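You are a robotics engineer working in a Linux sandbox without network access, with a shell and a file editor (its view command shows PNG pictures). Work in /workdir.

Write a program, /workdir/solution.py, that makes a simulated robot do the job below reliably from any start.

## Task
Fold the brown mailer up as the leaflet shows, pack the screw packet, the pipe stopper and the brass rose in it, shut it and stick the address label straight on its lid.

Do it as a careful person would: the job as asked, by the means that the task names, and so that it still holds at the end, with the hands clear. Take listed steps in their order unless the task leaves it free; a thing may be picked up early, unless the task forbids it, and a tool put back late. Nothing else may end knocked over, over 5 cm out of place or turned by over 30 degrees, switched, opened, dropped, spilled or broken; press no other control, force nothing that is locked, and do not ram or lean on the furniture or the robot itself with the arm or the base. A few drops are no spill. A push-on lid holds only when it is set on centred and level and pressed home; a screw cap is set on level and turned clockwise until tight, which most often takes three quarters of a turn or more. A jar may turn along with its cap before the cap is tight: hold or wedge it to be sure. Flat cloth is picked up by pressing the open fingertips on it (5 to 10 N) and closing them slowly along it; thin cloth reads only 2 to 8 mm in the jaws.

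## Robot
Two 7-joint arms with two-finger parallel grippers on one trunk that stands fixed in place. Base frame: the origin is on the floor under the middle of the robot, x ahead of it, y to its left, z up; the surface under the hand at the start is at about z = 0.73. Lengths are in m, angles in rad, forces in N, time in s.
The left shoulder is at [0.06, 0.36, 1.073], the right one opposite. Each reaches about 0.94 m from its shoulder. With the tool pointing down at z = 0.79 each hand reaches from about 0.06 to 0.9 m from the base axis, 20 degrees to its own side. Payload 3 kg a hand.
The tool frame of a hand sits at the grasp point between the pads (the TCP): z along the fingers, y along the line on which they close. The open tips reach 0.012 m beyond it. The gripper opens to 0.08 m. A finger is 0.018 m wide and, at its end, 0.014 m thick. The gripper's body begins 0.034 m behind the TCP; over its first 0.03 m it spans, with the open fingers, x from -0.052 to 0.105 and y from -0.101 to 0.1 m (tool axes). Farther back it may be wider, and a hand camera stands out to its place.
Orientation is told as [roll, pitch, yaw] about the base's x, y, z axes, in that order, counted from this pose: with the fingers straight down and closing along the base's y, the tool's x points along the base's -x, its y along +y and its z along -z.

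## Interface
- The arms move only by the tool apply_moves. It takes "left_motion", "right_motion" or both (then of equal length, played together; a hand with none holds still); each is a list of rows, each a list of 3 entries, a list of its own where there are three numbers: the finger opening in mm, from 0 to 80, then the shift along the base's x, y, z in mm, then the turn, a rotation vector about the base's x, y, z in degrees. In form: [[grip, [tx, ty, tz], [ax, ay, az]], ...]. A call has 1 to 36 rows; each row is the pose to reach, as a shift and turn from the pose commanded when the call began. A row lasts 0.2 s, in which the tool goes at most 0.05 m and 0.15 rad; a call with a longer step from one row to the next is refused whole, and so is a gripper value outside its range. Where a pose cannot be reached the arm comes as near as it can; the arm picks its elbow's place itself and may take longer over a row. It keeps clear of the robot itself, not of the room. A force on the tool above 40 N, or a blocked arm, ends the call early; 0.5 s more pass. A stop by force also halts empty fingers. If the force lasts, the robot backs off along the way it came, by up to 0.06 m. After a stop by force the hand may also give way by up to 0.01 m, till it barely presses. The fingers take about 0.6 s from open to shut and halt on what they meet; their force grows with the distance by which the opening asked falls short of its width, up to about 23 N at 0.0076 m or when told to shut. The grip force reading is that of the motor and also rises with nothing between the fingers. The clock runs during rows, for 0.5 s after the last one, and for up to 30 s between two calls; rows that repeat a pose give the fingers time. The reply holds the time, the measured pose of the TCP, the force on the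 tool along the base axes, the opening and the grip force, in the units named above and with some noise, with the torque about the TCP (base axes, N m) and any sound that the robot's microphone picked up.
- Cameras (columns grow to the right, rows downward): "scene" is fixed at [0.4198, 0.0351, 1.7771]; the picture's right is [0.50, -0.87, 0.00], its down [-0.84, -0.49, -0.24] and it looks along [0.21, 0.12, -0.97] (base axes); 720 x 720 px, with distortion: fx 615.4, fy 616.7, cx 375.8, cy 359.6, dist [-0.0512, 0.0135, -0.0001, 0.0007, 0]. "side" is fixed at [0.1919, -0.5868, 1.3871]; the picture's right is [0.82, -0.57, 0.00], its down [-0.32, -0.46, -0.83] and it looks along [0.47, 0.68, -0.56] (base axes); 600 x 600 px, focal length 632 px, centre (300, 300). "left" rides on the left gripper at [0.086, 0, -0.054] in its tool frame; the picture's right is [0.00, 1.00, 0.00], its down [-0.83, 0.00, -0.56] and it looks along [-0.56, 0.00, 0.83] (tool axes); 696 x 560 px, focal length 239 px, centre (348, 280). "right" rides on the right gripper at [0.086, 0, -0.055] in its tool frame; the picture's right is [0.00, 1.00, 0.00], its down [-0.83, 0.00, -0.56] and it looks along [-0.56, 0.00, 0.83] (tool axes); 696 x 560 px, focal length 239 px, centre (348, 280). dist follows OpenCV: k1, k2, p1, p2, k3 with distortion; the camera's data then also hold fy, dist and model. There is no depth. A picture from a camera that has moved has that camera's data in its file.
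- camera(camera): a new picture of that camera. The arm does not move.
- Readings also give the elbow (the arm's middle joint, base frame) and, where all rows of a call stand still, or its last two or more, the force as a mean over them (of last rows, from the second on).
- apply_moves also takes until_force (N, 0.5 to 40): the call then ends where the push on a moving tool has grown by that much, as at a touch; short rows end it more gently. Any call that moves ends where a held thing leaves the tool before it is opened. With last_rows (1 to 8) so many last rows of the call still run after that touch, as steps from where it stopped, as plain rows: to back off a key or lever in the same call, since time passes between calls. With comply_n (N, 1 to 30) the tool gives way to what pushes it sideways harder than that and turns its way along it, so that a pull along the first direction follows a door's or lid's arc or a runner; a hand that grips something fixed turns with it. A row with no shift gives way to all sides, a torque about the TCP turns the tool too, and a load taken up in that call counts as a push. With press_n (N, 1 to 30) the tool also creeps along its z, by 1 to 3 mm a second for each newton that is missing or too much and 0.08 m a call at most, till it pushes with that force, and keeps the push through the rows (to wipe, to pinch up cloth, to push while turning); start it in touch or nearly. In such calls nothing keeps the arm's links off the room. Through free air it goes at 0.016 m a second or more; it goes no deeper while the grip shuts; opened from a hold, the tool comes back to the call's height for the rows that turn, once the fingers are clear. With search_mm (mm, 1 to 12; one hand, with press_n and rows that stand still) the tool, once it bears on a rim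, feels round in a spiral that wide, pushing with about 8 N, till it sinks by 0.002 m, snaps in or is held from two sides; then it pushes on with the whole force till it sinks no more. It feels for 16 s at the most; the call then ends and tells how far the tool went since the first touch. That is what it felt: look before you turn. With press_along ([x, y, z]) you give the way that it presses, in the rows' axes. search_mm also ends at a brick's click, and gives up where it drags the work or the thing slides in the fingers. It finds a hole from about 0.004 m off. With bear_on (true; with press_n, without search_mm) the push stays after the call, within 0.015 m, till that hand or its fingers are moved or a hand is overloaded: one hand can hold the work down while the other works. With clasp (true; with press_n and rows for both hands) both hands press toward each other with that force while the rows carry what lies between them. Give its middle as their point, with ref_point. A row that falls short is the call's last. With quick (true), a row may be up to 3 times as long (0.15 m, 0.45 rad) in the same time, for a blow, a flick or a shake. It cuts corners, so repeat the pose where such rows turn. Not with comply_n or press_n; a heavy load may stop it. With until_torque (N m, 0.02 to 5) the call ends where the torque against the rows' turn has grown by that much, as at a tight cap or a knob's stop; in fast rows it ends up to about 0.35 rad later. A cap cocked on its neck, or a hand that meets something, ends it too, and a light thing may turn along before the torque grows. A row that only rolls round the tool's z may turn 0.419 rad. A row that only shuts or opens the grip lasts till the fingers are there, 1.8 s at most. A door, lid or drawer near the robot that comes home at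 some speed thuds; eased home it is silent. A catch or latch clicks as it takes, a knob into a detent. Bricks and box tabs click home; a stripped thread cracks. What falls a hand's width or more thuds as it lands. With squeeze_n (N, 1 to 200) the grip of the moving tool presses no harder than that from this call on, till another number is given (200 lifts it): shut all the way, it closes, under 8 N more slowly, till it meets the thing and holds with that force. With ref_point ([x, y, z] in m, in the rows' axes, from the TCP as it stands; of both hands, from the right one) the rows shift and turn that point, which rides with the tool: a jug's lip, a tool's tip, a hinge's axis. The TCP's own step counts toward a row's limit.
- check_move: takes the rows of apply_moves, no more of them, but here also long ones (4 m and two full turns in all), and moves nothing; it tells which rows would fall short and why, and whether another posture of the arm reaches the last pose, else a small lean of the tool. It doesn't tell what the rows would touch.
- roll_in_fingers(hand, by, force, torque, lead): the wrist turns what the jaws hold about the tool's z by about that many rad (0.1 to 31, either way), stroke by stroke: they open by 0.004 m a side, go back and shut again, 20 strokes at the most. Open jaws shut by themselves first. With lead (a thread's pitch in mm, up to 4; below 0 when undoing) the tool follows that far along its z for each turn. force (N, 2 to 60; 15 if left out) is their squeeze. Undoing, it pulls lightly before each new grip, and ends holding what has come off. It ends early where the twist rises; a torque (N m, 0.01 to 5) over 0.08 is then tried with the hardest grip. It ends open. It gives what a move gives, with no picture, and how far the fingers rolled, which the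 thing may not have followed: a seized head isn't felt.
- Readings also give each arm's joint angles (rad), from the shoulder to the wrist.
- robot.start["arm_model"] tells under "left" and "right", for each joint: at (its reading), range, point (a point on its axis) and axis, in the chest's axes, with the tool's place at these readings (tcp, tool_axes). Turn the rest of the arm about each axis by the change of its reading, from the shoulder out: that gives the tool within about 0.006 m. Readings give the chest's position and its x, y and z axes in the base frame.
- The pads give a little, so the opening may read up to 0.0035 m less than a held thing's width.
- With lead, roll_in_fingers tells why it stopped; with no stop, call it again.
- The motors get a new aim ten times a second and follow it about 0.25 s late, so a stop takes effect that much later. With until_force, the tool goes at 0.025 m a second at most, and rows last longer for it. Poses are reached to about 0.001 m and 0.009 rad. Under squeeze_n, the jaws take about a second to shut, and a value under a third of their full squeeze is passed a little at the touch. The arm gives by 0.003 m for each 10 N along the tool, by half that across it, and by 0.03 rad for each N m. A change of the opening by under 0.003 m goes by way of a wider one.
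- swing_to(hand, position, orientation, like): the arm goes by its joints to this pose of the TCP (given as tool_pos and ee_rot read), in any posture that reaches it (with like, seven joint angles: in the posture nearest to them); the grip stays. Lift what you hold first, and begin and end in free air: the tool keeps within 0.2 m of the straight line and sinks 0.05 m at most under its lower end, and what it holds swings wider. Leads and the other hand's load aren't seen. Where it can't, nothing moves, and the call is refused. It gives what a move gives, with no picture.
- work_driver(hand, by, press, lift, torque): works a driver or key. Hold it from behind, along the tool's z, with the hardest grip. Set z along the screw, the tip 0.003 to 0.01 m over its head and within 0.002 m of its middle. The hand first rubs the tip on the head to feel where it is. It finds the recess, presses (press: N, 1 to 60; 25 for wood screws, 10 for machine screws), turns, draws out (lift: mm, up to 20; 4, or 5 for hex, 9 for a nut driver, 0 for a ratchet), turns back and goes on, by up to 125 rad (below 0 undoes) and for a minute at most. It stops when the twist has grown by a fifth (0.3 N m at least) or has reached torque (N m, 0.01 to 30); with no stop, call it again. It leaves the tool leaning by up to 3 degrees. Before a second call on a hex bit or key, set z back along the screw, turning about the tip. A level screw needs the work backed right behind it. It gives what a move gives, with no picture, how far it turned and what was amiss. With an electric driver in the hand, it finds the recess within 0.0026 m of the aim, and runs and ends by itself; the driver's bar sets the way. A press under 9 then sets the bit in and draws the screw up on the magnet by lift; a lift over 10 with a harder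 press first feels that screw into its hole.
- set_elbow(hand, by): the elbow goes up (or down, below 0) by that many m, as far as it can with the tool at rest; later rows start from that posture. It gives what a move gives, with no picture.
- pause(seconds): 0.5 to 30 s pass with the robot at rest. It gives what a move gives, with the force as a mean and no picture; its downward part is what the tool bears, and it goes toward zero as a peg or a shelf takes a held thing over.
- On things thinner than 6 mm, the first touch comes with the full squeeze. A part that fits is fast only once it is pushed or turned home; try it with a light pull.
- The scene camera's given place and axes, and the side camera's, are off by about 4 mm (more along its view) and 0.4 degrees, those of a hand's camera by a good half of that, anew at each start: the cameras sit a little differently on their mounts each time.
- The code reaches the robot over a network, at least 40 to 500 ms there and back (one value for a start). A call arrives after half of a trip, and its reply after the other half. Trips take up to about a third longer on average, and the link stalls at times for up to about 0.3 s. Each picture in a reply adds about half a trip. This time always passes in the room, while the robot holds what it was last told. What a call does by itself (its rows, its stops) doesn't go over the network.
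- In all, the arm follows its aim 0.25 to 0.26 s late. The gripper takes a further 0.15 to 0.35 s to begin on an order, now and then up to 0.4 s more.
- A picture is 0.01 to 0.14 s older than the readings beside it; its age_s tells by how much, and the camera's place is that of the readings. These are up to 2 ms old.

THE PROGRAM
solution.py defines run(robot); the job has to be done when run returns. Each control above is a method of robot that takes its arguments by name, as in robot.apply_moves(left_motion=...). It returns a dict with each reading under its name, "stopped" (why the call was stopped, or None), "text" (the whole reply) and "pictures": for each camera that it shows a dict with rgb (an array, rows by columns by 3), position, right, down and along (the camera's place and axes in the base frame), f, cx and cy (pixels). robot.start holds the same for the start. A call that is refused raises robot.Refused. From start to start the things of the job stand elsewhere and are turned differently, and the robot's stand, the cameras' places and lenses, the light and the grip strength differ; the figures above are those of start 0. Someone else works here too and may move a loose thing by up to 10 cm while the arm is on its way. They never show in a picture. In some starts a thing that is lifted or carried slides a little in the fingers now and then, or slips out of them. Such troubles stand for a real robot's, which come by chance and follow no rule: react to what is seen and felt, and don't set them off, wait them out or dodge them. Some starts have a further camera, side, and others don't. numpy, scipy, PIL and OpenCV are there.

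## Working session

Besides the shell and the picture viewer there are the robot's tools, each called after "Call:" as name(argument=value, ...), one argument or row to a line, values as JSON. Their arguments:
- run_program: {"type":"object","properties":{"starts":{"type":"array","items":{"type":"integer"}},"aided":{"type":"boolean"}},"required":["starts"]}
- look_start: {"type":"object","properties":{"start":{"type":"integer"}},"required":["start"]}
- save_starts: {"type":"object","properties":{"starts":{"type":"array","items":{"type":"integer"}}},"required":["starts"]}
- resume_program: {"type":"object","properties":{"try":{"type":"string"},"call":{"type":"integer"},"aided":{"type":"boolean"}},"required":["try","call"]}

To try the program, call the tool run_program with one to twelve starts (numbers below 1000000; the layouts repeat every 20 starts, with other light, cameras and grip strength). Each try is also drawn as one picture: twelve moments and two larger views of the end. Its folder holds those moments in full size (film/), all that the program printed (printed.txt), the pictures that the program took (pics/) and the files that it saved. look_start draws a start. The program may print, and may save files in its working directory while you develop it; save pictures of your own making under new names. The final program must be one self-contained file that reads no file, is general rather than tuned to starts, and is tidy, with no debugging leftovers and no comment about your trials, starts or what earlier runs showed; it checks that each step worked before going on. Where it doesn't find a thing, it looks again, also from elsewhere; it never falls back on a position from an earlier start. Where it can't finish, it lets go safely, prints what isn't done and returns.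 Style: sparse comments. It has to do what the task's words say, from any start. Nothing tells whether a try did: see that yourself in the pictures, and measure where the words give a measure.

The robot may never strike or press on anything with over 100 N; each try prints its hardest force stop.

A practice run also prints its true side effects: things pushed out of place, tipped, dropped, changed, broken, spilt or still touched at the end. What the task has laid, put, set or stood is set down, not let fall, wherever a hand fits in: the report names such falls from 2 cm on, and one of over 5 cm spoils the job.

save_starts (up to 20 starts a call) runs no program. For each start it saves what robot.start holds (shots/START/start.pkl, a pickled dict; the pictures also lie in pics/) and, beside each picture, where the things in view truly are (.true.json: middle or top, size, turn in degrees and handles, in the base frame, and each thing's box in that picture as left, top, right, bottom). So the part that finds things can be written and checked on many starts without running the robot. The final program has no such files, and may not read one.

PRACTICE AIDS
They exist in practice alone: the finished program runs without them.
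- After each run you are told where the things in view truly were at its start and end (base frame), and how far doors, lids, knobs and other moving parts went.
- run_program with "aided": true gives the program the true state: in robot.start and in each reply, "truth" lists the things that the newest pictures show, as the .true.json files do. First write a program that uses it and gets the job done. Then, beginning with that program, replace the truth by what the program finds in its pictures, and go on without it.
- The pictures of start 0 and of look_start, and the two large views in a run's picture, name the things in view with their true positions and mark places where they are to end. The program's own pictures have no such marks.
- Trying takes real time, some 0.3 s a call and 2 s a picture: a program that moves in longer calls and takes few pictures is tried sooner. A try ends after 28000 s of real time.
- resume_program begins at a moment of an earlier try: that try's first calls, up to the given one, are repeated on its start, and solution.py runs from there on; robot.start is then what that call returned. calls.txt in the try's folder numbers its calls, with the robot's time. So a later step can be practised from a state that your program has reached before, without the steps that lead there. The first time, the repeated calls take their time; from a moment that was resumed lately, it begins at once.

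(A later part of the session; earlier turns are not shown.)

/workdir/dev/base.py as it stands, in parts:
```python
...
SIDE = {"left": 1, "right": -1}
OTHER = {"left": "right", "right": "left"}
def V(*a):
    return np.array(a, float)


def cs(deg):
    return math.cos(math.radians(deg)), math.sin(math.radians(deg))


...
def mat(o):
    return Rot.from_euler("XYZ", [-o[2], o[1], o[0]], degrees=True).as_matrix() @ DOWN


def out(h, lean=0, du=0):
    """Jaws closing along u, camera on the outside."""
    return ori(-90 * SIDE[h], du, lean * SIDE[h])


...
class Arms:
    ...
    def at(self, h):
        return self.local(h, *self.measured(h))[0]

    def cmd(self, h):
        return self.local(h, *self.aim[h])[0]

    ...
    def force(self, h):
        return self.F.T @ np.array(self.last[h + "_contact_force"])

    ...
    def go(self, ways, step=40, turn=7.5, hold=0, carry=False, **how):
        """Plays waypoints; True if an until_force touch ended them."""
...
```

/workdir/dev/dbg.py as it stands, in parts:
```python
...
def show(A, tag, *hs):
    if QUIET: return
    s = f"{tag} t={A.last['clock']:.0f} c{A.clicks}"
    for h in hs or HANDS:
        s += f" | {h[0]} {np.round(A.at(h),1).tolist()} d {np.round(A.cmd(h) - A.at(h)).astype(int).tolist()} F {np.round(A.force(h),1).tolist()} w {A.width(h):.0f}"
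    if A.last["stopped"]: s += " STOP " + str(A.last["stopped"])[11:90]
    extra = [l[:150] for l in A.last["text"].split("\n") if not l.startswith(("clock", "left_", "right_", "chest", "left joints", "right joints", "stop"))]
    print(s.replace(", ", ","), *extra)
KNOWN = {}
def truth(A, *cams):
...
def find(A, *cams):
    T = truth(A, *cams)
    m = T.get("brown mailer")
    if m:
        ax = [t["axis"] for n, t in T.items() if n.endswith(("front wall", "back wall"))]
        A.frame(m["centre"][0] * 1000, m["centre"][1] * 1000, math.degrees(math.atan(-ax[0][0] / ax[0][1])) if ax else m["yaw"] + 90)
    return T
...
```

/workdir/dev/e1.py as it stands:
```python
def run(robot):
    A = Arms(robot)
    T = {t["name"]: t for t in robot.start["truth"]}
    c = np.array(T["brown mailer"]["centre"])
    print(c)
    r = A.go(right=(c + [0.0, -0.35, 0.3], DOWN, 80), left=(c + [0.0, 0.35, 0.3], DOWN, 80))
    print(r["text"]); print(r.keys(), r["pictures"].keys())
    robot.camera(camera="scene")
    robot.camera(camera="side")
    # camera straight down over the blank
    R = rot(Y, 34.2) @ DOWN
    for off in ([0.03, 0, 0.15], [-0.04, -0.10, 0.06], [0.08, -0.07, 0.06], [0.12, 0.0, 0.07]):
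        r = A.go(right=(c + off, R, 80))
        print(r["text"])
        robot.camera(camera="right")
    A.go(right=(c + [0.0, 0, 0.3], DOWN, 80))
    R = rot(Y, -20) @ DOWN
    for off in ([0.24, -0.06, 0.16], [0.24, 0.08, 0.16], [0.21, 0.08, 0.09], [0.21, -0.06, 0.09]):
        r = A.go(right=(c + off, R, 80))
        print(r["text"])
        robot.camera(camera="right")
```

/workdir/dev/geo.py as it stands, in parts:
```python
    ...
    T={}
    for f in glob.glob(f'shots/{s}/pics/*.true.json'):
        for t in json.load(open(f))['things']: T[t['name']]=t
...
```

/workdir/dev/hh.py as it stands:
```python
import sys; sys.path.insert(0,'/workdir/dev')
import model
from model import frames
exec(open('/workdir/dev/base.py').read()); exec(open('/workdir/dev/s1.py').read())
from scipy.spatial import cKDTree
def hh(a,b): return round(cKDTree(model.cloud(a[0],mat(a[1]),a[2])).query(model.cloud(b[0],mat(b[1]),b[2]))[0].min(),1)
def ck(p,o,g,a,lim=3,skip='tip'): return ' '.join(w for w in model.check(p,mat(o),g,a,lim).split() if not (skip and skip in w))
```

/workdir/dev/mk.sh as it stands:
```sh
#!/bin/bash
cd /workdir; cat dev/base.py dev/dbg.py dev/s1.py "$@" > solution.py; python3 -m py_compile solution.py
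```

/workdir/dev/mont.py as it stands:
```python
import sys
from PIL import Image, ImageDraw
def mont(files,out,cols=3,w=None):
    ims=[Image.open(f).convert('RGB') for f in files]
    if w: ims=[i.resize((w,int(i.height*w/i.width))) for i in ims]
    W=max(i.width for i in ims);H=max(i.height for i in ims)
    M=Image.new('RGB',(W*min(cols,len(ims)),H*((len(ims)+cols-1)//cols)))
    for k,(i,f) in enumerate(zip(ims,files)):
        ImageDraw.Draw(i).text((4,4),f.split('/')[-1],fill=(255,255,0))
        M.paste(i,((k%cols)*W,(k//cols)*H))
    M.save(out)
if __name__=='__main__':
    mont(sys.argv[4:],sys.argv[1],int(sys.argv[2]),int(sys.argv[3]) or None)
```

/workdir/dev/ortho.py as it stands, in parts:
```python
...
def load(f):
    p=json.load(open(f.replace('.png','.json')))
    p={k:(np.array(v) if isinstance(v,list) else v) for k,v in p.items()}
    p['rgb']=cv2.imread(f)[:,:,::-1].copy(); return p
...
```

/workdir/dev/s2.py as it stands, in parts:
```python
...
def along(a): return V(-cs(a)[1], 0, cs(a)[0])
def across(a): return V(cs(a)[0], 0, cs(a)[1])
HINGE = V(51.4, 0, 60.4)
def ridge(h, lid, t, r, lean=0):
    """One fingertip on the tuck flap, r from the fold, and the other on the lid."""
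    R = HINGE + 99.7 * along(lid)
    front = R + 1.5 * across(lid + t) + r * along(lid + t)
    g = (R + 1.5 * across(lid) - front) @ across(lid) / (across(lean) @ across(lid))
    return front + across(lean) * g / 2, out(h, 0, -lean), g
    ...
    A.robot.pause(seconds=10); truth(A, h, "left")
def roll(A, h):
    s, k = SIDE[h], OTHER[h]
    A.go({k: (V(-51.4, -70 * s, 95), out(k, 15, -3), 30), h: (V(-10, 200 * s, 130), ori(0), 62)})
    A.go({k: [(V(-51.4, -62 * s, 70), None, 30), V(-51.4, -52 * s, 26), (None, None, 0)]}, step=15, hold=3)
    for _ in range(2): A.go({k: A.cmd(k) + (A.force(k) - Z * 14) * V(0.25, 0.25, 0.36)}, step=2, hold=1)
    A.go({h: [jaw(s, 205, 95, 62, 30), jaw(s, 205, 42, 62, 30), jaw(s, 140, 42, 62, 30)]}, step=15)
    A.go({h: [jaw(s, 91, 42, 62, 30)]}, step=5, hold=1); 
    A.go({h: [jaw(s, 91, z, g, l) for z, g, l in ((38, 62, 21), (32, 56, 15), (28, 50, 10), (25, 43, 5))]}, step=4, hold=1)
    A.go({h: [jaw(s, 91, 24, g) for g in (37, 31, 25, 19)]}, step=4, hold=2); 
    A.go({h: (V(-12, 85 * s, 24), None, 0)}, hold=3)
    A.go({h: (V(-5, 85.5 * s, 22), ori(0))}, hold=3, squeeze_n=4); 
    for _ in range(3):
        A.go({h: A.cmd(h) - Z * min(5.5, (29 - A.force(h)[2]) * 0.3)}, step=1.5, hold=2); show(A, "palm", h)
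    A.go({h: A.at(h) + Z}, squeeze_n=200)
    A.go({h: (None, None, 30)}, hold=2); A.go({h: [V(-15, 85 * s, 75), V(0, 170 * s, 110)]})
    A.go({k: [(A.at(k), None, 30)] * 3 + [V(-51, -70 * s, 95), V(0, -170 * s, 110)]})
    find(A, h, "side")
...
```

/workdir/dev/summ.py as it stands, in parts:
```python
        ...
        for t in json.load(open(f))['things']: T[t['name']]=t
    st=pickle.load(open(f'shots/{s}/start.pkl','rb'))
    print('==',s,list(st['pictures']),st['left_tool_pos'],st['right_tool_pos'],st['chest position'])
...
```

```bash
cd /workdir
python3 - <<'E'
s=open('dev/s2.py').read()
a=s.index('def ridge('); b=s.index('def roll(')
new='''def ridge(h, lid, t, lean):
    """One fingertip on the tuck flap and the other on the lid, 44 mm apart."""
    r = 44 * cs(180 - t - lid + lean)[0] / cs(t)[1]
    return HINGE + (101.6 - r) * along(lid) + 1.5 * across(lid) - across(lean) * 22 + Y * 8 * SIDE[h], out(h, 0, -lean), 44
def brace(A, k):
    s = SIDE[k]
    o = out(k, 40)
    q, z = V(0, 92 * s, 60), mat(o)[:, 2]
    A.go({k: [(q - z * 70, o, 64), q - z * 20, q - z * 8, q - z * 3, q - z]})
    A.go({k: q - Z * 2}, step=1.5, hold=1)
    A.go({k: A.cmd(k) + (A.force(k) - V(0, 3 * s, 15)) * V(0.25, 0.25, 0.3)}, step=2, hold=1); show(A, "brace", k)
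def shut(A, h, P=111):
    k = OTHER[h]
    tip = lambda t: HINGE + 99.7 * Z + 52.5 * along(t) + 1.5 * across(t) + Y * 8 * SIDE[h]
    palm = lambda t: (tip(t) + V(15, 0, -46), out(h), 80)
    finger = lambda t: (tip(t) + X * 32, out(h), 44)
    brace(A, k)
    A.go({h: [(V(30, 150 * SIDE[h], 230), out(h), 80), V(48, 8 * SIDE[h], 230), V(48, 8 * SIDE[h], 175)]})
    A.go({h: [palm(t) for t in range(20, 87, 6)]}, step=6, hold=1)
    p, o, g = finger(38)
    A.go({h: [palm(t) for t in (70, 55, 40)] + [V(33, 8 * SIDE[h], 218), (p + Z * 17, o, g), p + Z * 5]}, step=15)
    A.go({h: [finger(t) for t in range(38, 91, 6)] + [ridge(h, l, t, 0) for l, t in ((2, 96), (6, 100), (12, 104), (20, 106))]}, step=6, hold=1); show(A, "t"); truth(A, h)
    A.go({h: [ridge(h, l, np.interp(l, (25, 50), (106, P)), max(0, l - 30) * 0.7) for l in range(25, 61, 5)]}, step=6, hold=1); show(A, "l60"); truth(A, h, "left")
    on = lambda l, lean: (HINGE + 64 * along(l) + 1.5 * across(l) - across(lean) * 22 + Y * 8 * SIDE[h], out(h, 0, -lean), 44)
    A.go({h: [on(l, lean) for l, lean in ((63, 22), (66, 20), (70, 15), (75, 9))]}, step=5, hold=1); show(A, "l75"); truth(A, h, "left")
    A.go({h: [on(l, lean) for l, lean in ((80, 3), (85, -2), (90, -6), (93, -6))]}, step=5, hold=1); show(A, "l93"); truth(A, h, "left")
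    A.go({h: A.cmd(h) - Z * 3}, step=2, hold=4); show(A, "push", h); truth(A, h, "left")
    A.go({h: [A.cmd(h) + Z * 20]}, step=2); A.go({h: [A.cmd(h) + Z * 60, V(0, 170 * SIDE[h], 150)]}); show(A, "off"); truth(A, h, k)
    A.go({k: [A.at(k) + V(0, 2, 3), V(0, 150, 120)]}); find(A, h, k)
    for _ in range(2): A.robot.pause(seconds=10); KNOWN.pop("l", 0); truth(A, h, "left")
'''
s=s[:a]+new+s[b:]
open('dev/s2.py','w').write(s)
E
bash dev/mk.sh dev/s2.py; python3 - <<'E'
exec(open('/workdir/dev/hh.py').read()); exec(open('/workdir/dev/s2.py').read())
base=dict(front=85,back=90,outerL=90,outerR=90,topL=90,topR=90,innerL=90,innerR=90,fearL=90,fearR=90,bearL=90,bearR=90,wingL=88,wingR=88)
H=(V(0,92,60),out('left',40),64)
for l,t,lean in [(2,96,0),(12,104,0),(20,106,0),(40,109,7),(50,111,14),(60,111,21)]:
    p,o,g=ridge('right',l,t,lean); a=dict(base,lid=l,tuck=t)
    print(l,np.round(p,1),ck(p,o,g,a,4,None),'|',ck(*H,a,5,None),'|',hh((p,o,g),H))
on = lambda l, lean: (HINGE + 64 * along(l) + 1.5 * across(l) - across(lean) * 22 - Y * 8, out('right', 0, -lean), 44)
for l,t,lean in [(63,104,22),(66,101,20),(70,101,15),(75,99,9),(85,93,-2),(90,90,-6)]:
    p,o,g=on(l,lean); a=dict(base,lid=l,tuck=t)
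    print(l,np.round(p,1),ck(p,o,g,a,4,None),'|',ck(*H,a,5,None),'|',hh((p,o,g),H))
E
```

```text
2 [ 27.6  -8.  155.8] f-tip/lid:-0.0 f-tip/tuck:0.1 f+tip/tuck:0.2 | f+tip/topL:0.6 f-tip/topL:0.6 f+tip/outerL:0.6 f-tip/outerL:0.6 f-tip/fearL:3.2 f+tip/back:4.1 f+tip/wingL:4.1 f+tip/lid:4.4 f+tip/bearL:4.5 f+tip/innerL:4.9 f-tip/innerL:4.9 | 83.0
12 [ 13.9  -8.  140.6] f+tip/tuck:-0.1 f-tip/lid:0.1 f-tip/tuck:3.7 | f+tip/topL:0.6 f-tip/topL:0.6 f+tip/outerL:0.6 f-tip/outerL:0.6 f-tip/fearL:3.2 f+tip/wingL:3.9 f+tip/back:4.1 f+tip/bearL:4.5 f+tip/lid:4.5 f+tip/innerL:4.9 f-tip/innerL:4.9 | 73.3
20 [  5.3  -8.  131.1] f-tip/lid:0.0 f+tip/tuck:0.2 | f+tip/topL:0.6 f-tip/topL:0.6 f+tip/outerL:0.6 f-tip/outerL:0.6 f-tip/fearL:3.2 f+tip/wingL:4.0 f+tip/back:4.1 f+tip/bearL:4.5 f+tip/lid:4.6 f+tip/innerL:4.9 f-tip/innerL:4.9 | 67.2
40 [-11.   -8.  108.4] f+tip/tuck:-0.3 f-tip/lid:-0.2 | f+tip/topL:0.6 f-tip/topL:0.6 f+tip/outerL:0.6 f-tip/outerL:0.6 f-tip/fearL:3.2 f+tip/back:4.1 f+tip/wingL:4.2 f+tip/lid:4.3 f+tip/bearL:4.5 f+tip/innerL:4.9 f-tip/innerL:4.9 | 53.1
50 [-16.5  -8.   96.1] f-tip/lid:-0.0 f+tip/tuck:0.1 | f+tip/topL:0.6 f-tip/topL:0.6 f+tip/outerL:0.6 f-tip/outerL:0.6 f-tip/wingL:3.1 f-tip/fearL:3.2 f+tip/back:4.1 f+tip/wingL:4.2 f+tip/lid:4.3 f+tip/bearL:4.5 f+tip/innerL:4.9 f-tip/innerL:4.9 | 48.3
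60 [-21.   -8.   84.2] f+tip/tuck:-0.5 f-tip/lid:0.1 | f+tip/topL:0.6 f-tip/topL:0.6 f+tip/outerL:0.6 f-tip/outerL:0.6 f-tip/fearL:3.2 f-tip/wingL:3.6 f+tip/back:4.1 f+tip/wingL:4.2 f+tip/lid:4.4 f+tip/bearL:4.5 f+tip/innerL:4.9 f-tip/innerL:4.9 | 46.9
63 [-25.3  -8.   82.6] f+tip/tuck:-0.7 f-tip/lid:0.3 | f+tip/topL:0.6 f-tip/topL:0.6 f+tip/outerL:0.6 f-tip/outerL:0.6 f-tip/fearL:3.2 f-tip/wingL:3.6 f+tip/back:4.1 f+tip/wingL:4.1 f+tip/lid:4.3 f+tip/bearL:4.5 f+tip/innerL:4.9 f-tip/innerL:4.9 | 48.4
66 [-27.1  -8.   80.3] f+tip/tuck:-0.1 f-tip/lid:0.3 | f+tip/topL:0.6 f-tip/topL:0.6 f+tip/outerL:0.6 f-tip/outerL:0.6 f-tip/fearL:3.2 f-tip/wingL:3.6 f+tip/back:4.1 f+tip/wingL:4.1 f+tip/lid:4.4 f+tip/bearL:4.5 f+tip/innerL:4.9 f-tip/innerL:4.9 | 48.2
70 [-29.5  -8.   78. ] f-tip/lid:0.2 f+tip/tuck:2.2 | f+tip/topL:0.6 f-tip/topL:0.6 f+tip/outerL:0.6 f-tip/outerL:0.6 f-tip/fearL:3.2 f-tip/wingL:3.7 f+tip/back:4.1 f+tip/wingL:4.3 f+tip/lid:4.3 f+tip/bearL:4.5 f+tip/innerL:4.9 f-tip/innerL:4.9 | 47.2
75 [-31.8  -8.   75. ] f-tip/lid:0.0 | f+tip/topL:0.6 f-tip/topL:0.6 f+tip/outerL:0.6 f-tip/outerL:0.6 f-tip/fearL:3.2 f-tip/wingL:3.9 f+tip/back:4.1 f+tip/lid:4.3 f+tip/wingL:4.4 f+tip/bearL:4.5 f+tip/innerL:4.9 f-tip/innerL:4.9 | 46.3
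85 [-34.2  -8.   68.2] f-tip/lid:-0.1 | f+tip/topL:0.6 f-tip/topL:0.6 f+tip/outerL:0.6 f-tip/outerL:0.6 f-tip/fearL:3.2 f+tip/back:4.1 f-tip/wingL:4.2 f+tip/bearL:4.5 f+tip/innerL:4.9 f-tip/innerL:4.9 | 45.0
90 [-34.5  -8.   64.2] f-tip/lid:-1.4 | f+tip/topL:0.6 f-tip/topL:0.6 f+tip/outerL:0.6 f-tip/outerL:0.6 f-tip/fearL:3.2 f+tip/back:4.1 f+tip/bearL:4.5 f+tip/innerL:4.9 f-tip/innerL:4.9 | 44.9
```

Call:
resume_program(
  try="062_start8",
  call=315,
  aided=true,
)

```text
start 8: the program ran to its end; ended at 736 s after 99 calls; force stops 0; side effects: none; picture: runs/074_start8/film.png
truly, at the start (base frame, m): brown mailer middle [0.438, -0.04, 0.743], turned -90.0 degrees; screw packet middle [0.523, 0.224, 0.75], turned -109.0 degrees; brown mailer inside top [0.442, -0.04, 0.745], turned -90.0 degrees; pipe stopper middle [0.415, 0.3, 0.75], turned -7.0 degrees; brass rose middle [0.649, 0.3, 0.75], turned -109.0 degrees; address label middle [0.493, -0.34, 0.817], turned -90.0 degrees; brown mailer left inner wall middle [0.438, 0.143, 0.743], turned to -0.0 degrees (shut 90.0, open 0.0); brown mailer right lid wing middle [0.599, -0.138, 0.743], turned to 0.0 degrees (shut 90.0, open 0.0); brown mailer left wall top middle [0.438, 0.111, 0.743], turned to -0.0 degrees (shut 90.0, open 0.0); brown mailer right back ear middle [0.518, -0.147, 0.743], turned to 0.0 degrees (shut 90.0, open 0.0); label feeder middle [0.554, -0.34, 0.779], turned -90.0 degrees; brown mailer left outer wall middle [0.438, 0.078, 0.743], turned to 0.0 degrees (shut 90.0, open 0.0); brown mailer lid middle [0.598, -0.04, 0.743], turned to -0.0 degrees (shut 90.0, open 0.0); brown mailer tuck flap middle [0.674, -0.04, 0.743], turned to -0.0 degrees (shut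 90.0, open 0.0); brown mailer left back ear middle [0.518, 0.068, 0.743], turned to 0.0 degrees (shut 90.0, open 0.0); brown mailer back wall middle [0.519, -0.04, 0.743], turned to -0.0 degrees (shut 90.0, open 0.0)
truly, at the end (base frame, m): brown mailer middle [0.45, -0.04, 0.743], turned -89.0 degrees; screw packet middle [0.481, -0.039, 0.753], turned -86.0 degrees; pipe stopper middle [0.435, -0.014, 0.753], turned 54.0 degrees; address label middle [0.493, -0.34, 0.817], turned -90.0 degrees; brown mailer left wall top middle [0.448, 0.045, 0.803], turned to 87.8 degrees (shut 90.0, open 0.0); brown mailer left outer wall middle [0.448, 0.049, 0.773], turned to 89.5 degrees (shut 90.0, open 0.0); brown mailer left inner wall middle [0.448, 0.042, 0.774], turned to 91.5 degrees (shut 90.0, open 0.0); brown mailer left front ear middle [0.416, 0.045, 0.774], turned to 89.4 degrees (shut 90.0, open 0.0); brown mailer right wall top middle [0.452, -0.125, 0.803], turned to 89.6 degrees (shut 90.0, open 0.0); brown mailer right outer wall middle [0.452, -0.128, 0.773], turned to 89.5 degrees (shut 90.0, open 0.0); brown mailer right lid wing middle [0.452, -0.117, 0.779], turned to 89.9 degrees (shut 90.0, open 0.0); brown mailer right inner wall middle [0.452, -0.121, 0.774], turned to 89.7 degrees (shut 90.0, open 0.0); brown mailer right front ear middle [0.419, -0.126, 0.774], turned to 89.4 degrees (shut 90.0, open 0.0); brown mailer lid middle [0.45, -0.04, 0.8], turned to 91.3 degrees (shut 90.0, open 0.0); brown mailer back wall middle [0.501, -0.039, 0.773], turned to 91.3 degrees (shut 90.0, open 0.0); brown mailer tuck flap middle [0.401, -0.041, 0.772], turned to 88.1 degrees (shut 90.0, open 0.0)
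truly, parts that move: brown mailer left inner wall turns from 90 (shut) to 0 (open) degrees: -0 at the start, -0 to 91.5 on the way, 91.5 at the end; brown mailer right lid wing turns from 90 (shut) to 0 (open) degrees: 0 at the start, 0 to 169.1 on the way, 89.9 at the end; brown mailer left wall top turns from 90 (shut) to 0 (open) degrees: -0 at the start, -0 to 89.2 on the way, 87.8 at the end; brown mailer right back ear turns from 90 (shut) to 0 (open) degrees: 0 at the start, 0 to 89.7 on the way, 89.4 at the end; brown mailer left outer wall turns from 90 (shut) to 0 (open) degrees: 0 at the start, 0 to 89.9 on the way, 89.5 at the end; brown mailer lid turns from 90 (shut) to 0 (open) degrees: -0 at the start, -0.8 to 91.4 on the way, 91.3 at the end; brown mailer tuck flap turns from 90 (shut) to 0 (open) degrees: -0 at the start, -0 to 111.6 on the way, 88.1 at the end; brown mailer left back ear turns from 90 (shut) to 0 (open) degrees: 0 at the start, 0 to 89.5 on the way, 89.4 at the end
90, 'lwt': 89, 'rbe': 85, 'riw': 63, 'row': 51, 'rwt': 52}
palm t=534 c1 | r [-4.5,-84.3,18.2] d [-1,-1,-2] F [-2.9,0.9,5.8] w 10 heard: click
palm t=536 c1 | r [-4.1,-84.5,16.2] d [-1,-1,-5] F [-1.5,-0.4,15.3] w 10
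palm t=538 c1 | r [-4.1,-84.3,15.5] d [-1,-1,-9] F [-0.3,-3.2,26.5] w 10
   T: rbe=89 rfe=89 riw=89 row=90 rwt=91 box [1,1,1] y1 t0
moved [-0.072 -0.02   0.   ]
moved [0. 0. 0.]
park e1.39 q0.2,0.6,-1.2 -> e1.25 q-1.2,1.1,-0.3
steady t=617 c1 | r [-55.7,-37.8,60.1] d [1,0,-6] F [-2.6,-6.1,22.0] w 34
w1 t=623 c1 | l [44.9,72.8,127.3] d [1,0,-1] F [0.2,3.6,-0.2] w 59 | r [-55.3,-37.5,60.0] d [0,-1,-6] F [-0.7,-4.4,22.8] w 34
w2 t=628 c1 | l [49.9,46.1,127.2] d [0,0,-1] F [-0.1,1.4,-0.3] w 10 | r [-55.3,-37.3,60.2] d [0,-1,-6] F [-2.0,-3.7,20.4] w 34
   T: llw=89 tf=22 box [1,0,1] y0 t0
steady t=643 c1 | l [-54.6,37.9,60.3] d [-1,0,-7] F [-1.1,3.7,19.5] w 34
w1 t=649 c1 | l [-54.4,37.8,60.0] d [-1,0,-7] F [-1.6,3.9,17.9] w 34 | r [46.3,-74.2,124.6] d [0,2,1] F [1.3,-2.2,0.0] w 58
w2 t=655 c1 | l [-54.4,37.7,60.0] d [-1,0,-7] F [-1.5,2.2,18.5] w 34 | r [49.7,-45.5,125.0] d [0,0,1] F [0.0,-1.1,0.1] w 10
   T: fw=84 lfe=89 rlw=90 box [2,0,1] y1 t0
park e1.35 q-0.8,0.8,-0.6 -> e1.25 q-1.2,1.1,-0.3
park e1.35 q-0.8,0.7,-0.8 -> e1.25 q-1.2,1.1,-0.5
   T: box [0,0,1] y1 t0
brace t=674 c1 | l [0.4,92.3,59.2] d [0,-1,-4] F [3.1,-0.1,9.9] w 64
t t=688 c1 | l [-0.0,92.1,58.9] d [0,-1,-4] F [1.3,0.4,9.1] w 64 | r [5.4,-8.0,132.6] d [0,0,-1] F [-0.3,-0.6,4.4] w 44
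   T: bw=91 l=17 tf=106 box [0,0,1] y1 t0
l60 t=693 c1 | l [-0.1,92.0,58.7] d [0,-1,-3] F [1.6,0.3,7.6] w 64 | r [-21.7,-7.5,85.1] d [1,-1,-1] F [-0.3,-0.6,3.1] w 45
   T: l=57 tf=112 box [0,0,1] y1 t0
l75 t=696 c1 | l [-0.4,92.5,59.2] d [0,0,0] F [-0.4,1.5,2.7] w 64 | r [-31.2,-7.7,75.3] d [-1,0,0] F [-0.3,-1.7,3.4] w 44
   T: l=73 tf=99 box [-2,1,1] y1 t0
l93 t=699 c1 | l [-0.3,92.4,59.0] d [0,0,0] F [0.3,1.2,0.0] w 64 | r [-34.2,-7.7,62.8] d [0,0,-2] F [0.0,1.2,8.2] w 44
   T: l=91 tf=88 box [-2,0,1] y1 t0
push t=702 c1 | r [-34.1,-7.7,61.8] d [0,0,-4] F [-0.9,-3.3,15.4] w 44
   T: box [-2,0,1] y1 t0
off t=708 c1 | l [-0.1,92.2,58.8] d [0,0,1] F [0.5,0.2,0.2] w 64 | r [0.8,-169.3,149.5] d [-1,-1,1] F [-0.5,0.7,0.1] w 44
   T: box [-2,-1,1] y1 t0
   T: box [-2,-1,1] y1 t0
   T: l=91 box [0,0,1] y1 t0
   T: l=91 box [0,0,1] y1 t0
{'lbe': 89, 'liw': 90, 'low': 90, 'lwt': 89, 'rbe': 89, 'riw': 89, 'row': 90, 'rwt': 91, 'rfe': 89, 'bw': 91, 'fw': 84, 'tf': 88, 'llw': 89, 'lfe': 89, 'rlw': 90, 'l': 91}
```

```bash
cd /workdir; ls runs/074_start8/pics | grep png | tail -22
```

```text
392_left.png
394_left.png
417_left.png
427_right.png
432_right.png
440_right.png
442_right.png
443_left.png
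446_right.png
447_left.png
450_right.png
451_left.png
453_right.png
454_left.png
457_right.png
458_left.png
460_right.png
461_left.png
463_right.png
464_left.png
466_right.png
467_left.png
```

```bash
cd /workdir
cd runs/074_start8/pics; python3 /workdir/dev/mont.py /workdir/dev/m0.png 3 696 432_right.png 443_left.png 447_left.png 457_right.png 466_right.png 467_left.png; cp /workdir/solution.py /workdir/dev/exp074.py
```

```text
(no output)
```

View /workdir/dev/m0.png

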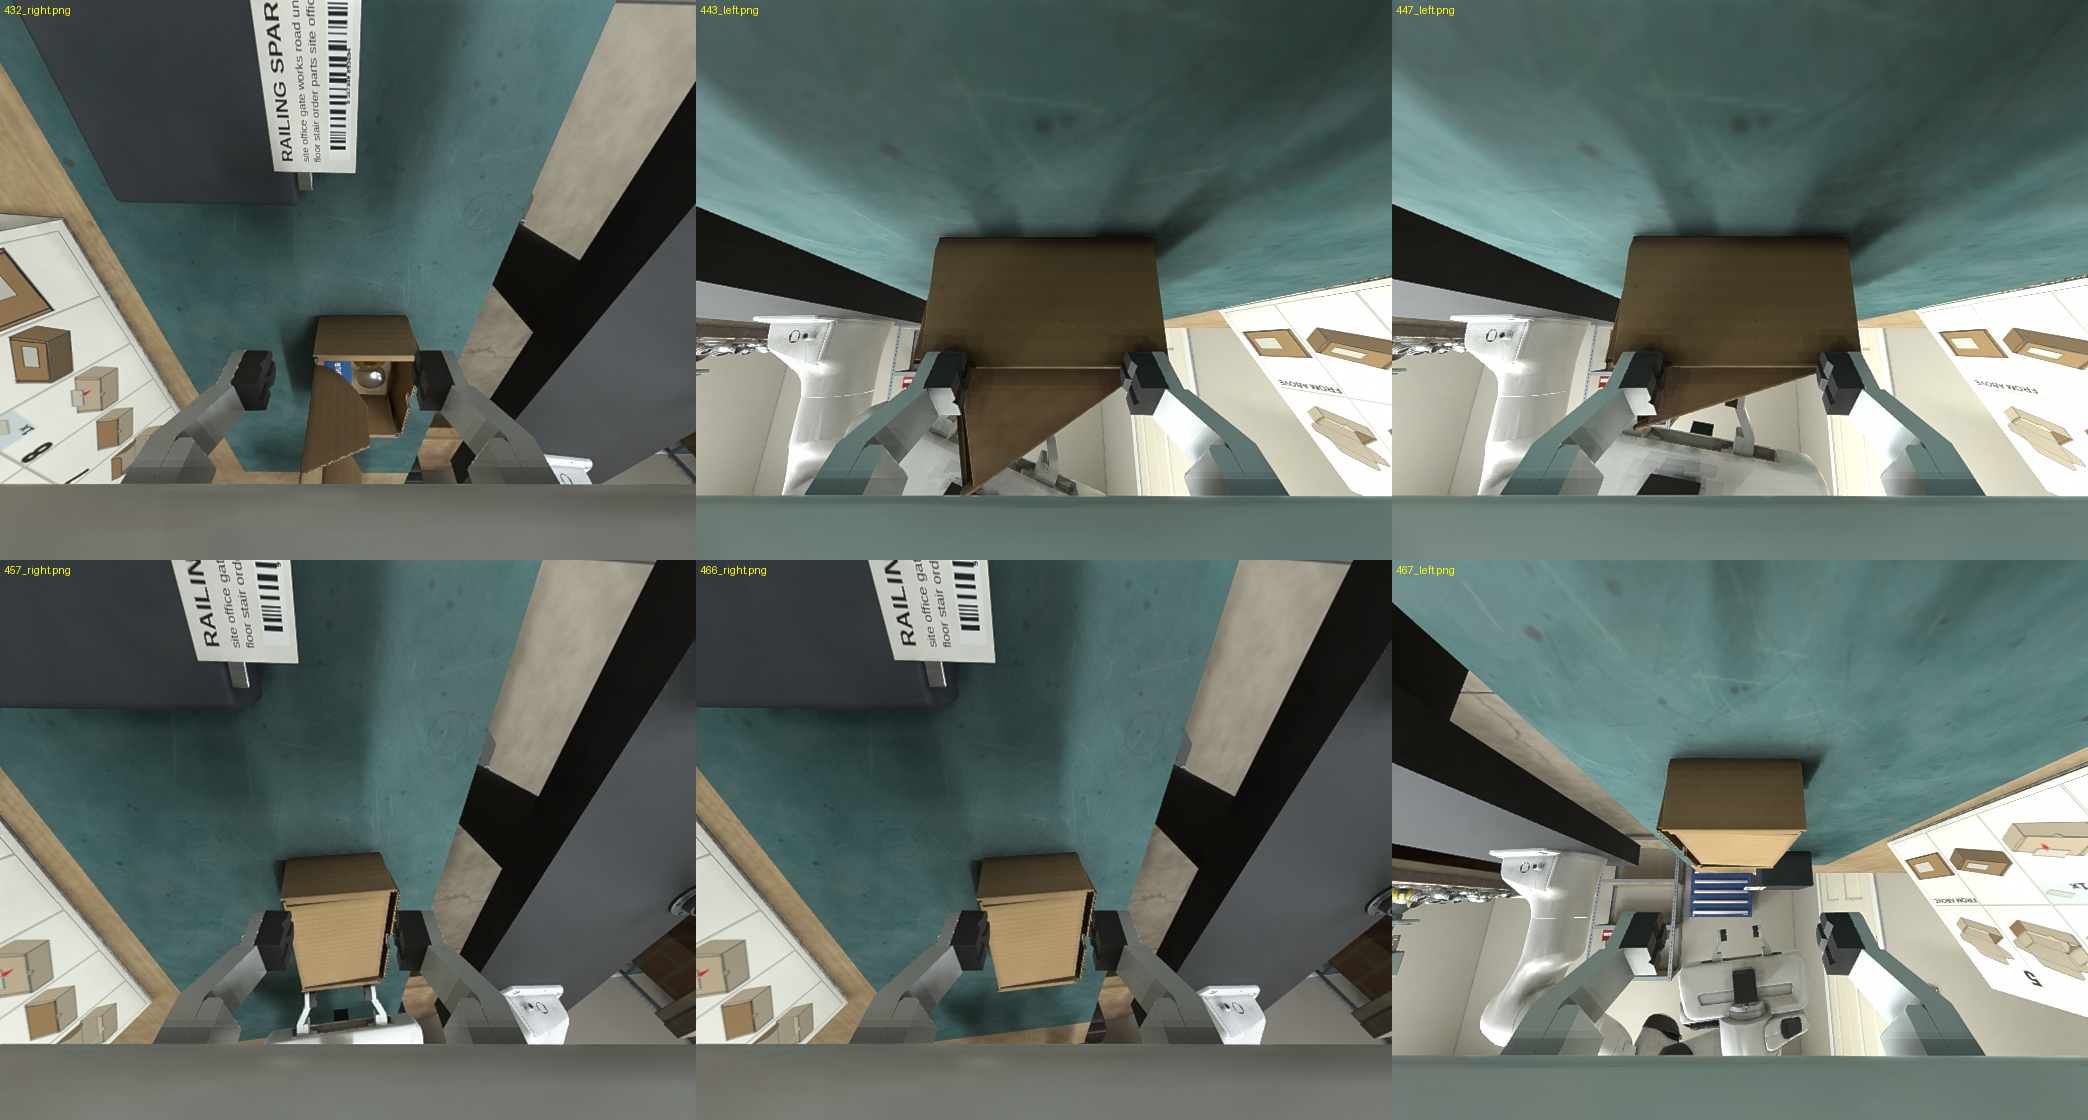

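```bash
cd /workdir; python3 - <<'E'
import json,glob,numpy as np,math,pickle
for s in range(20):
    T={}
    for f in glob.glob(f'shots/{s}/pics/*.true.json'):
        for t in json.load(open(f))['things']: T[t['name']]=t
    m=T['brown mailer']; c=np.array(m['centre'])*1000; a=math.radians(m['yaw']+90); F=np.array([[math.cos(a),-math.sin(a)],[math.sin(a),math.cos(a)]])
    o=f"{s:2d} {c.round().astype(int).tolist()} {m['yaw']+90:.0f}"
    for n in ('screw packet','pipe stopper','brass rose','address label'):
        if n in T: o+=f" {n.split()[1][:3]} {(F.T@(np.array(T[n]['centre'][:2])*1000-c[:2])).round().astype(int).tolist()}"+(f"y{T[n]['yaw']:.0f}" if n[0] in 'sa' else '')
    st=pickle.load(open(f'shots/{s}/start.pkl','rb'))
    o+=f" L{np.round(np.array(st['left_tool_pos'])*1000).astype(int).tolist()} R{np.round(np.array(st['right_tool_pos'])*1000).astype(int).tolist()} cam{np.round(np.array(st['pictures']['scene']['position'])*1000).astype(int).tolist()} {'side' in st['pictures']}"
    print(o.replace(', ',','))
print({k:(v if k!='rgb' else v.shape) for k,v in st['pictures']['scene'].items()}); print({k:(v if k!='rgb' else v.shape) for k,v in st['pictures']['left'].items()})
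E
python3 dev/mont.py dev/m0.png 5 400 $(for s in $(seq 0 19); do echo shots/$s/pics/000_scene.png; done)
```

```text
 0 [585,-14,743] 0 pac [78,384]y72 sto [70,303] ros [177,175] lab [54,-300]y-90 L[545,328,1023] R[626,-134,1078] cam[420,35,1777] True
 1 [388,-40,743] 0 pac [192,322]y-101 sto [214,188] ros [81,375] lab [55,-300]y-90 L[529,351,984] R[599,-257,1020] cam[112,140,1757] True
 2 [538,-140,743] 0 pac [75,355]y27 sto [241,272] ros [148,344] lab [55,-300]y-90 L[586,202,1038] R[589,-366,1015] cam[247,-328,2123] True
 3 [435,-121,743] 0 pac [39,351]y-100 sto [247,157] ros [142,218] lab [55,-300]y-90 L[647,185,1002] R[551,-331,1022] cam[265,53,1756] True
 4 [538,-40,743] 0 pac [186,319]y75 sto [203,237] ros [2,301] lab [55,-300]y-90 L[530,286,1064] R[586,-190,1082] cam[282,-93,1761] True
 5 [491,-40,743] 0 pac [168,170]y81 sto [-42,304] ros [99,195] lab [55,-300]y-90 L[495,274,1044] R[550,-182,998] cam[407,-145,1764] True
 6 [488,60,743] 0 pac [112,187]y53 sto [54,349] ros [122,272] lab [55,-300]y-90 L[527,399,997] R[408,-46,1073] cam[369,16,1762] True
 7 [488,-40,743] 0 pac [217,350]y72 sto [13,344] ros [107,292] lab [55,-300]y-90 L[471,300,1063] R[601,-238,1032] cam[340,-102,1779] True
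 8 [438,-40,743] 0 pac [85,264]y-109 sto [-23,340] ros [211,340] lab [55,-300]y-90 L[457,279,1035] R[612,-166,1076] cam[172,-2,1728] True
 9 [538,-40,743] 0 pac [181,316]y-99 sto [60,365] ros [-38,325] lab [55,-300]y-90 L[474,303,1071] R[570,-161,1049] cam[146,-148,2073] True
10 [488,10,743] 0 pac [265,305]y-5 sto [-67,313] ros [56,330] lab [55,-300]y-90 L[467,379,993] R[563,-170,985] cam[350,-82,1789] True
11 [443,-21,743] 8 pac [276,173]y-159 sto [131,300] ros [205,289] lab [2,-369]y-90 L[525,308,981] R[613,-258,984] cam[279,5,1769] True
12 [486,-77,743] 0 pac [104,212]y-26 sto [29,306] ros [257,281] lab [57,-300]y-90 L[594,264,1046] R[557,-294,995] cam[126,-280,2030] True
13 [488,31,743] 0 pac [123,190]y19 sto [164,278] ros [19,341] lab [54,-300]y-90 L[543,382,1015] R[552,-167,993] cam[402,32,1788] True
14 [588,-40,743] 0 pac [146,302]y-176 sto [242,148] ros [248,293] lab [55,-300]y-90 L[530,254,1037] R[564,-208,1050] cam[477,22,1750] True
15 [388,10,743] 0 pac [271,299]y-112 sto [240,182] ros [75,364] lab [55,-300]y-90 L[489,324,993] R[583,-173,1053] cam[242,-49,1765] True
16 [538,-140,743] 0 pac [-36,243]y-89 sto [135,196] ros [244,165] lab [55,-300]y-90 L[666,212,1007] R[470,-275,1023] cam[380,108,1718] True
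17 [488,-140,743] 0 pac [-60,318]y-120 sto [200,227] ros [-69,245] lab [55,-300]y-90 L[658,150,1054] R[550,-298,1023] cam[269,-258,1771] True
18 [488,-40,743] 0 pac [116,294]y134 sto [245,332] ros [-37,278] lab [55,-300]y-90 L[553,234,1043] R[586,-186,1039] cam[353,-131,1794] True
19 [588,-90,743] 0 pac [125,208]y52 sto [-45,250] ros [64,379] lab [55,-300]y-90 L[560,162,1060] R[589,-335,989] cam[503,-144,1786] True
{'position': array([ 0.5033, -0.144 ,  1.7865]), 'right': array([ 0.7789, -0.6271,  0.    ]), 'down': array([-0.617 , -0.7664, -0.1787]), 'along': array([ 0.1121,  0.1392, -0.9839]), 'f': 492.0, 'cx': 375.8, 'cy': 359.6, 'fy': 493.0, 'dist': array([-0.0512,  0.0135, -0.0001,  0.0007,  0.    ]), 'model': 'radial', 'age_s': 0.05, 'rgb': (720, 720, 3)}
{'position': array([0.473 , 0.1615, 1.1157]), 'right': array([-1.5e-03,  1.0e+00,  1.0e-04]), 'down': array([0.827 , 0.0012, 0.5621]), 'along': array([ 0.5621,  0.001 , -0.827 ]), 'f': 238.7, 'cx': 348.0, 'cy': 280.0, 'age_s': 0.028, 'rgb': (560, 696, 3)}
```

View /workdir/dev/m0.png

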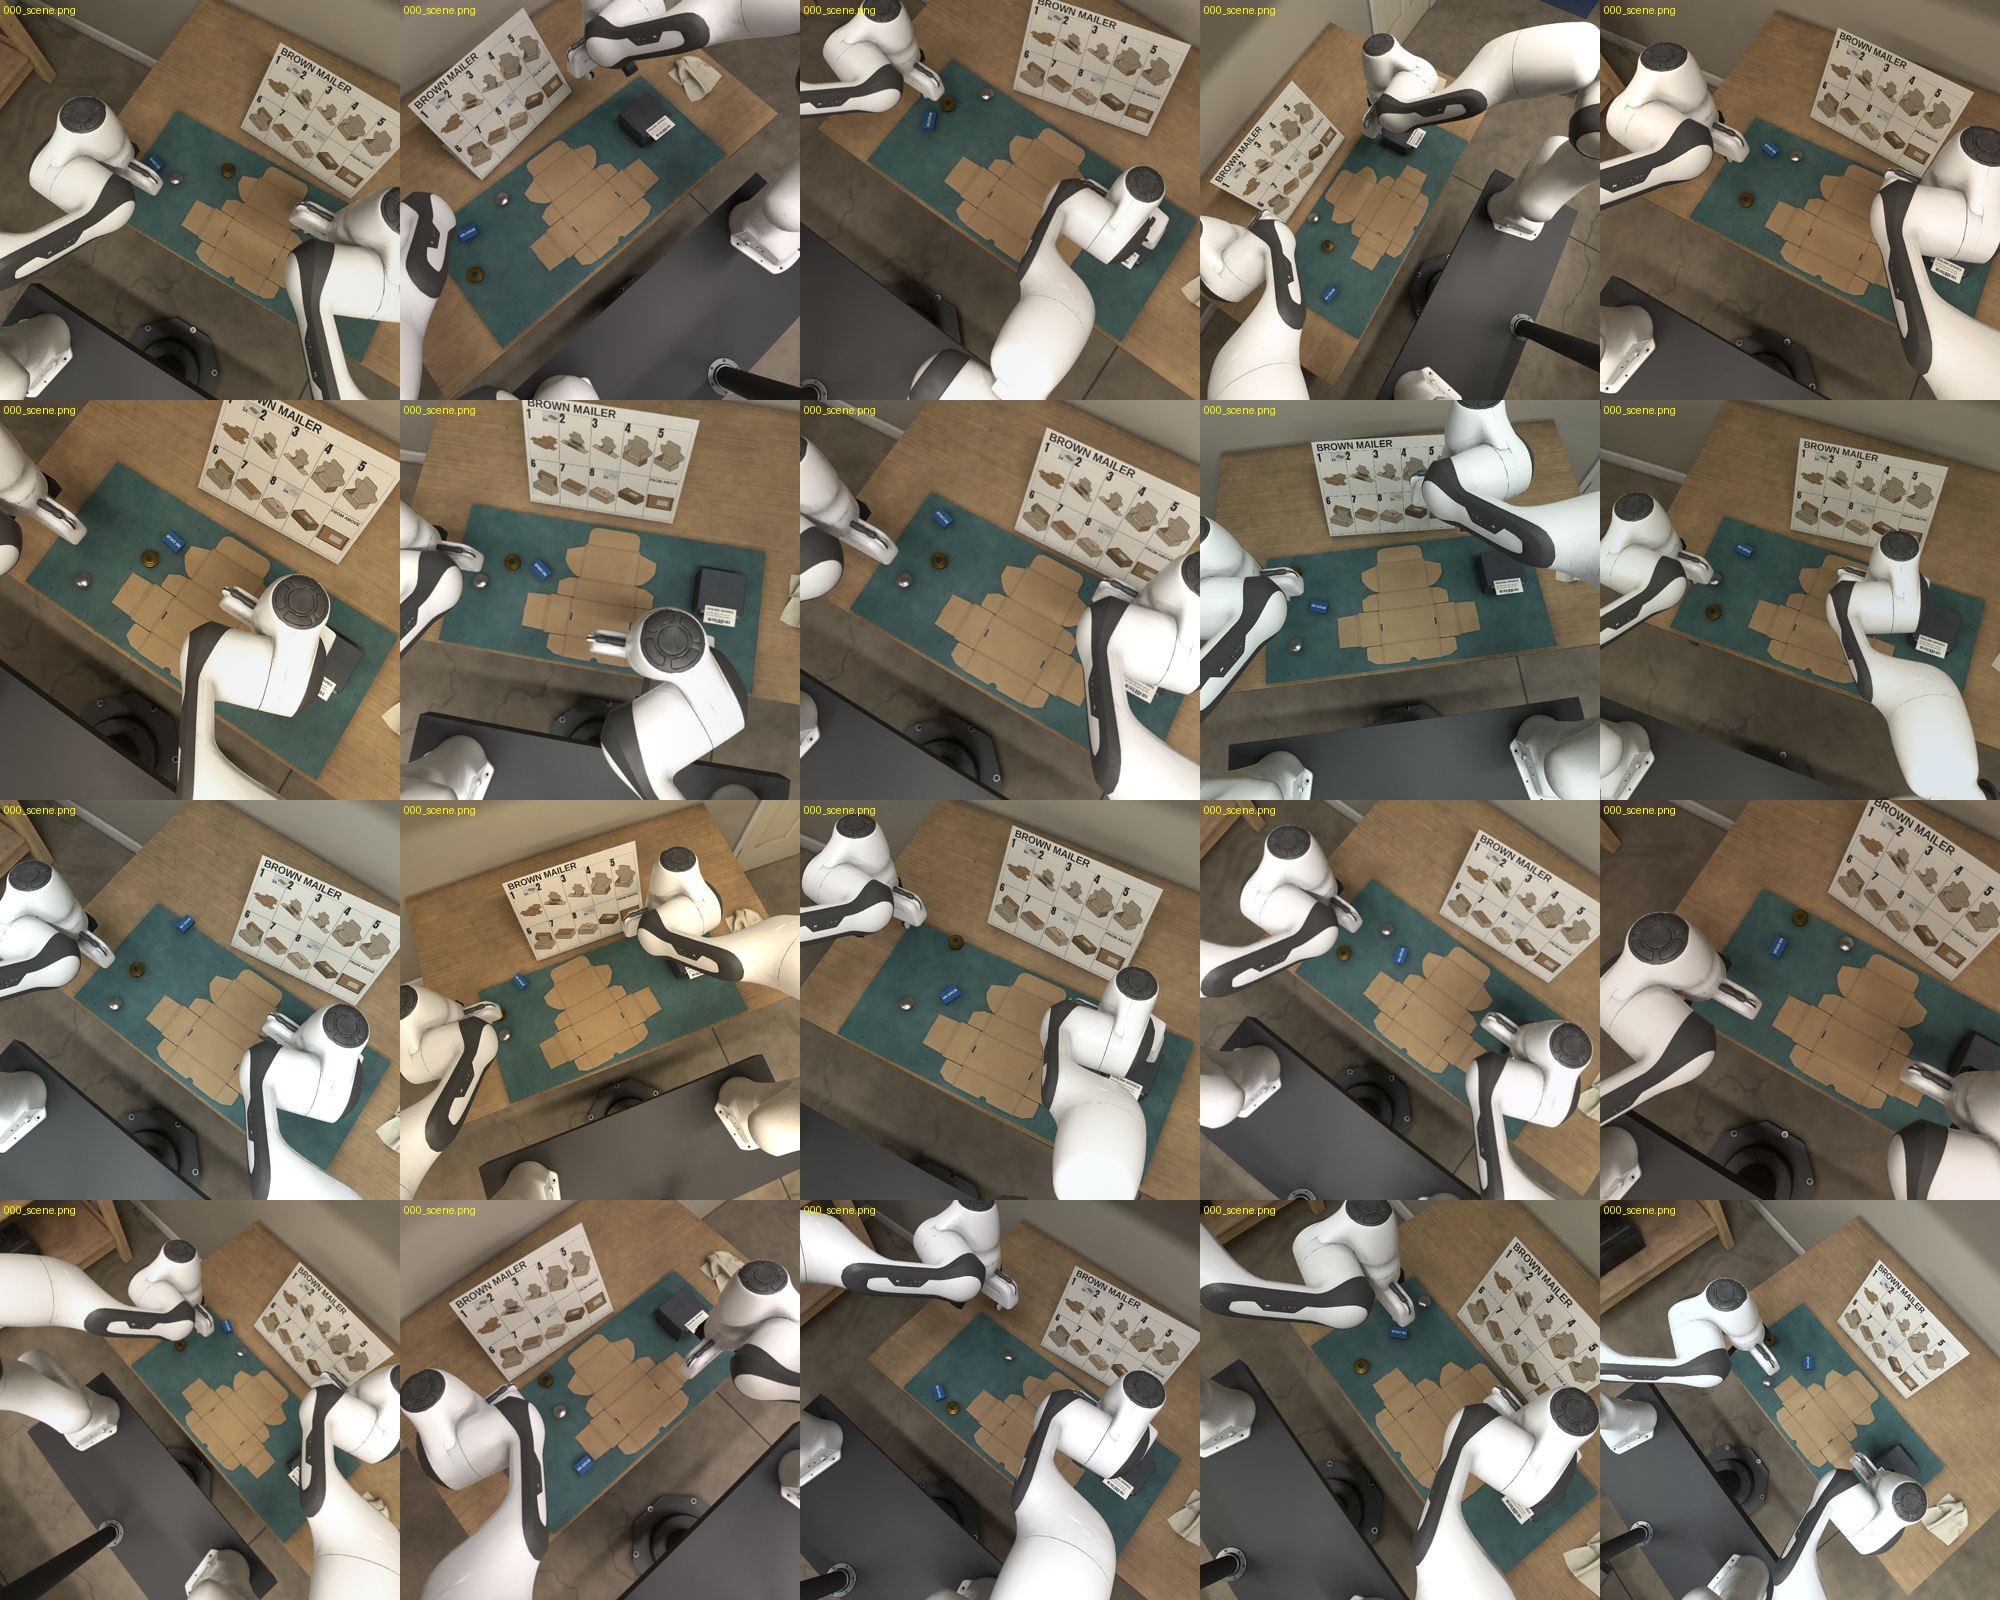

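Call:
save_starts(
  starts=[20,21,22,23,24,25,26,27,28,29,30,31,32,33,34,35,36,37,38,39],
)

```text
shots/20: start.pkl, pics/000_scene.true.json, pics/000_right.true.json, pics/000_left.true.json, pics/000_side.true.json
shots/21: start.pkl, pics/000_scene.true.json, pics/000_right.true.json, pics/000_left.true.json, pics/000_side.true.json
shots/22: start.pkl, pics/000_scene.true.json, pics/000_right.true.json, pics/000_left.true.json, pics/000_side.true.json
shots/23: start.pkl, pics/000_scene.true.json, pics/000_right.true.json, pics/000_left.true.json, pics/000_side.true.json
shots/24: start.pkl, pics/000_scene.true.json, pics/000_right.true.json, pics/000_left.true.json, pics/000_side.true.json
shots/25: start.pkl, pics/000_scene.true.json, pics/000_right.true.json, pics/000_left.true.json, pics/000_side.true.json
shots/26: start.pkl, pics/000_scene.true.json, pics/000_right.true.json, pics/000_left.true.json, pics/000_side.true.json
shots/27: start.pkl, pics/000_scene.true.json, pics/000_right.true.json, pics/000_left.true.json, pics/000_side.true.json
shots/28: start.pkl, pics/000_scene.true.json, pics/000_right.true.json, pics/000_left.true.json, pics/000_side.true.json
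shots/29: start.pkl, pics/000_scene.true.json, pics/000_right.true.json, pics/000_left.true.json, pics/000_side.true.json
shots/30: start.pkl, pics/000_scene.true.json, pics/000_right.true.json, pics/000_left.true.json, pics/000_side.true.json
shots/31: start.pkl, pics/000_scene.true.json, pics/000_right.true.json, pics/000_left.true.json, pics/000_side.true.json
shots/32: start.pkl, pics/000_scene.true.json, pics/000_right.true.json, pics/000_left.true.json, pics/000_side.true.json
shots/33: start.pkl, pics/000_scene.true.json, pics/000_right.true.json, pics/000_left.true.json, pics/000_side.true.json
shots/34: start.pkl, pics/000_scene.true.json, pics/000_right.true.json, pics/000_left.true.json, pics/000_side.true.json
shots/35: start.pkl, pics/000_scene.true.json, pics/000_right.true.json, pics/000_left.true.json, pics/000_side.true.json
shots/36: start.pkl, pics/000_scene.true.json, pics/000_right.true.json, pics/000_left.true.json, pics/000_side.true.json
shots/37: start.pkl, pics/000_scene.true.json, pics/000_right.true.json, pics/000_left.true.json, pics/000_side.true.json
shots/38: start.pkl, pics/000_scene.true.json, pics/000_right.true.json, pics/000_left.true.json, pics/000_side.true.json
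shots/39: start.pkl, pics/000_scene.true.json, pics/000_right.true.json, pics/000_left.true.json, pics/000_side.true.json
```

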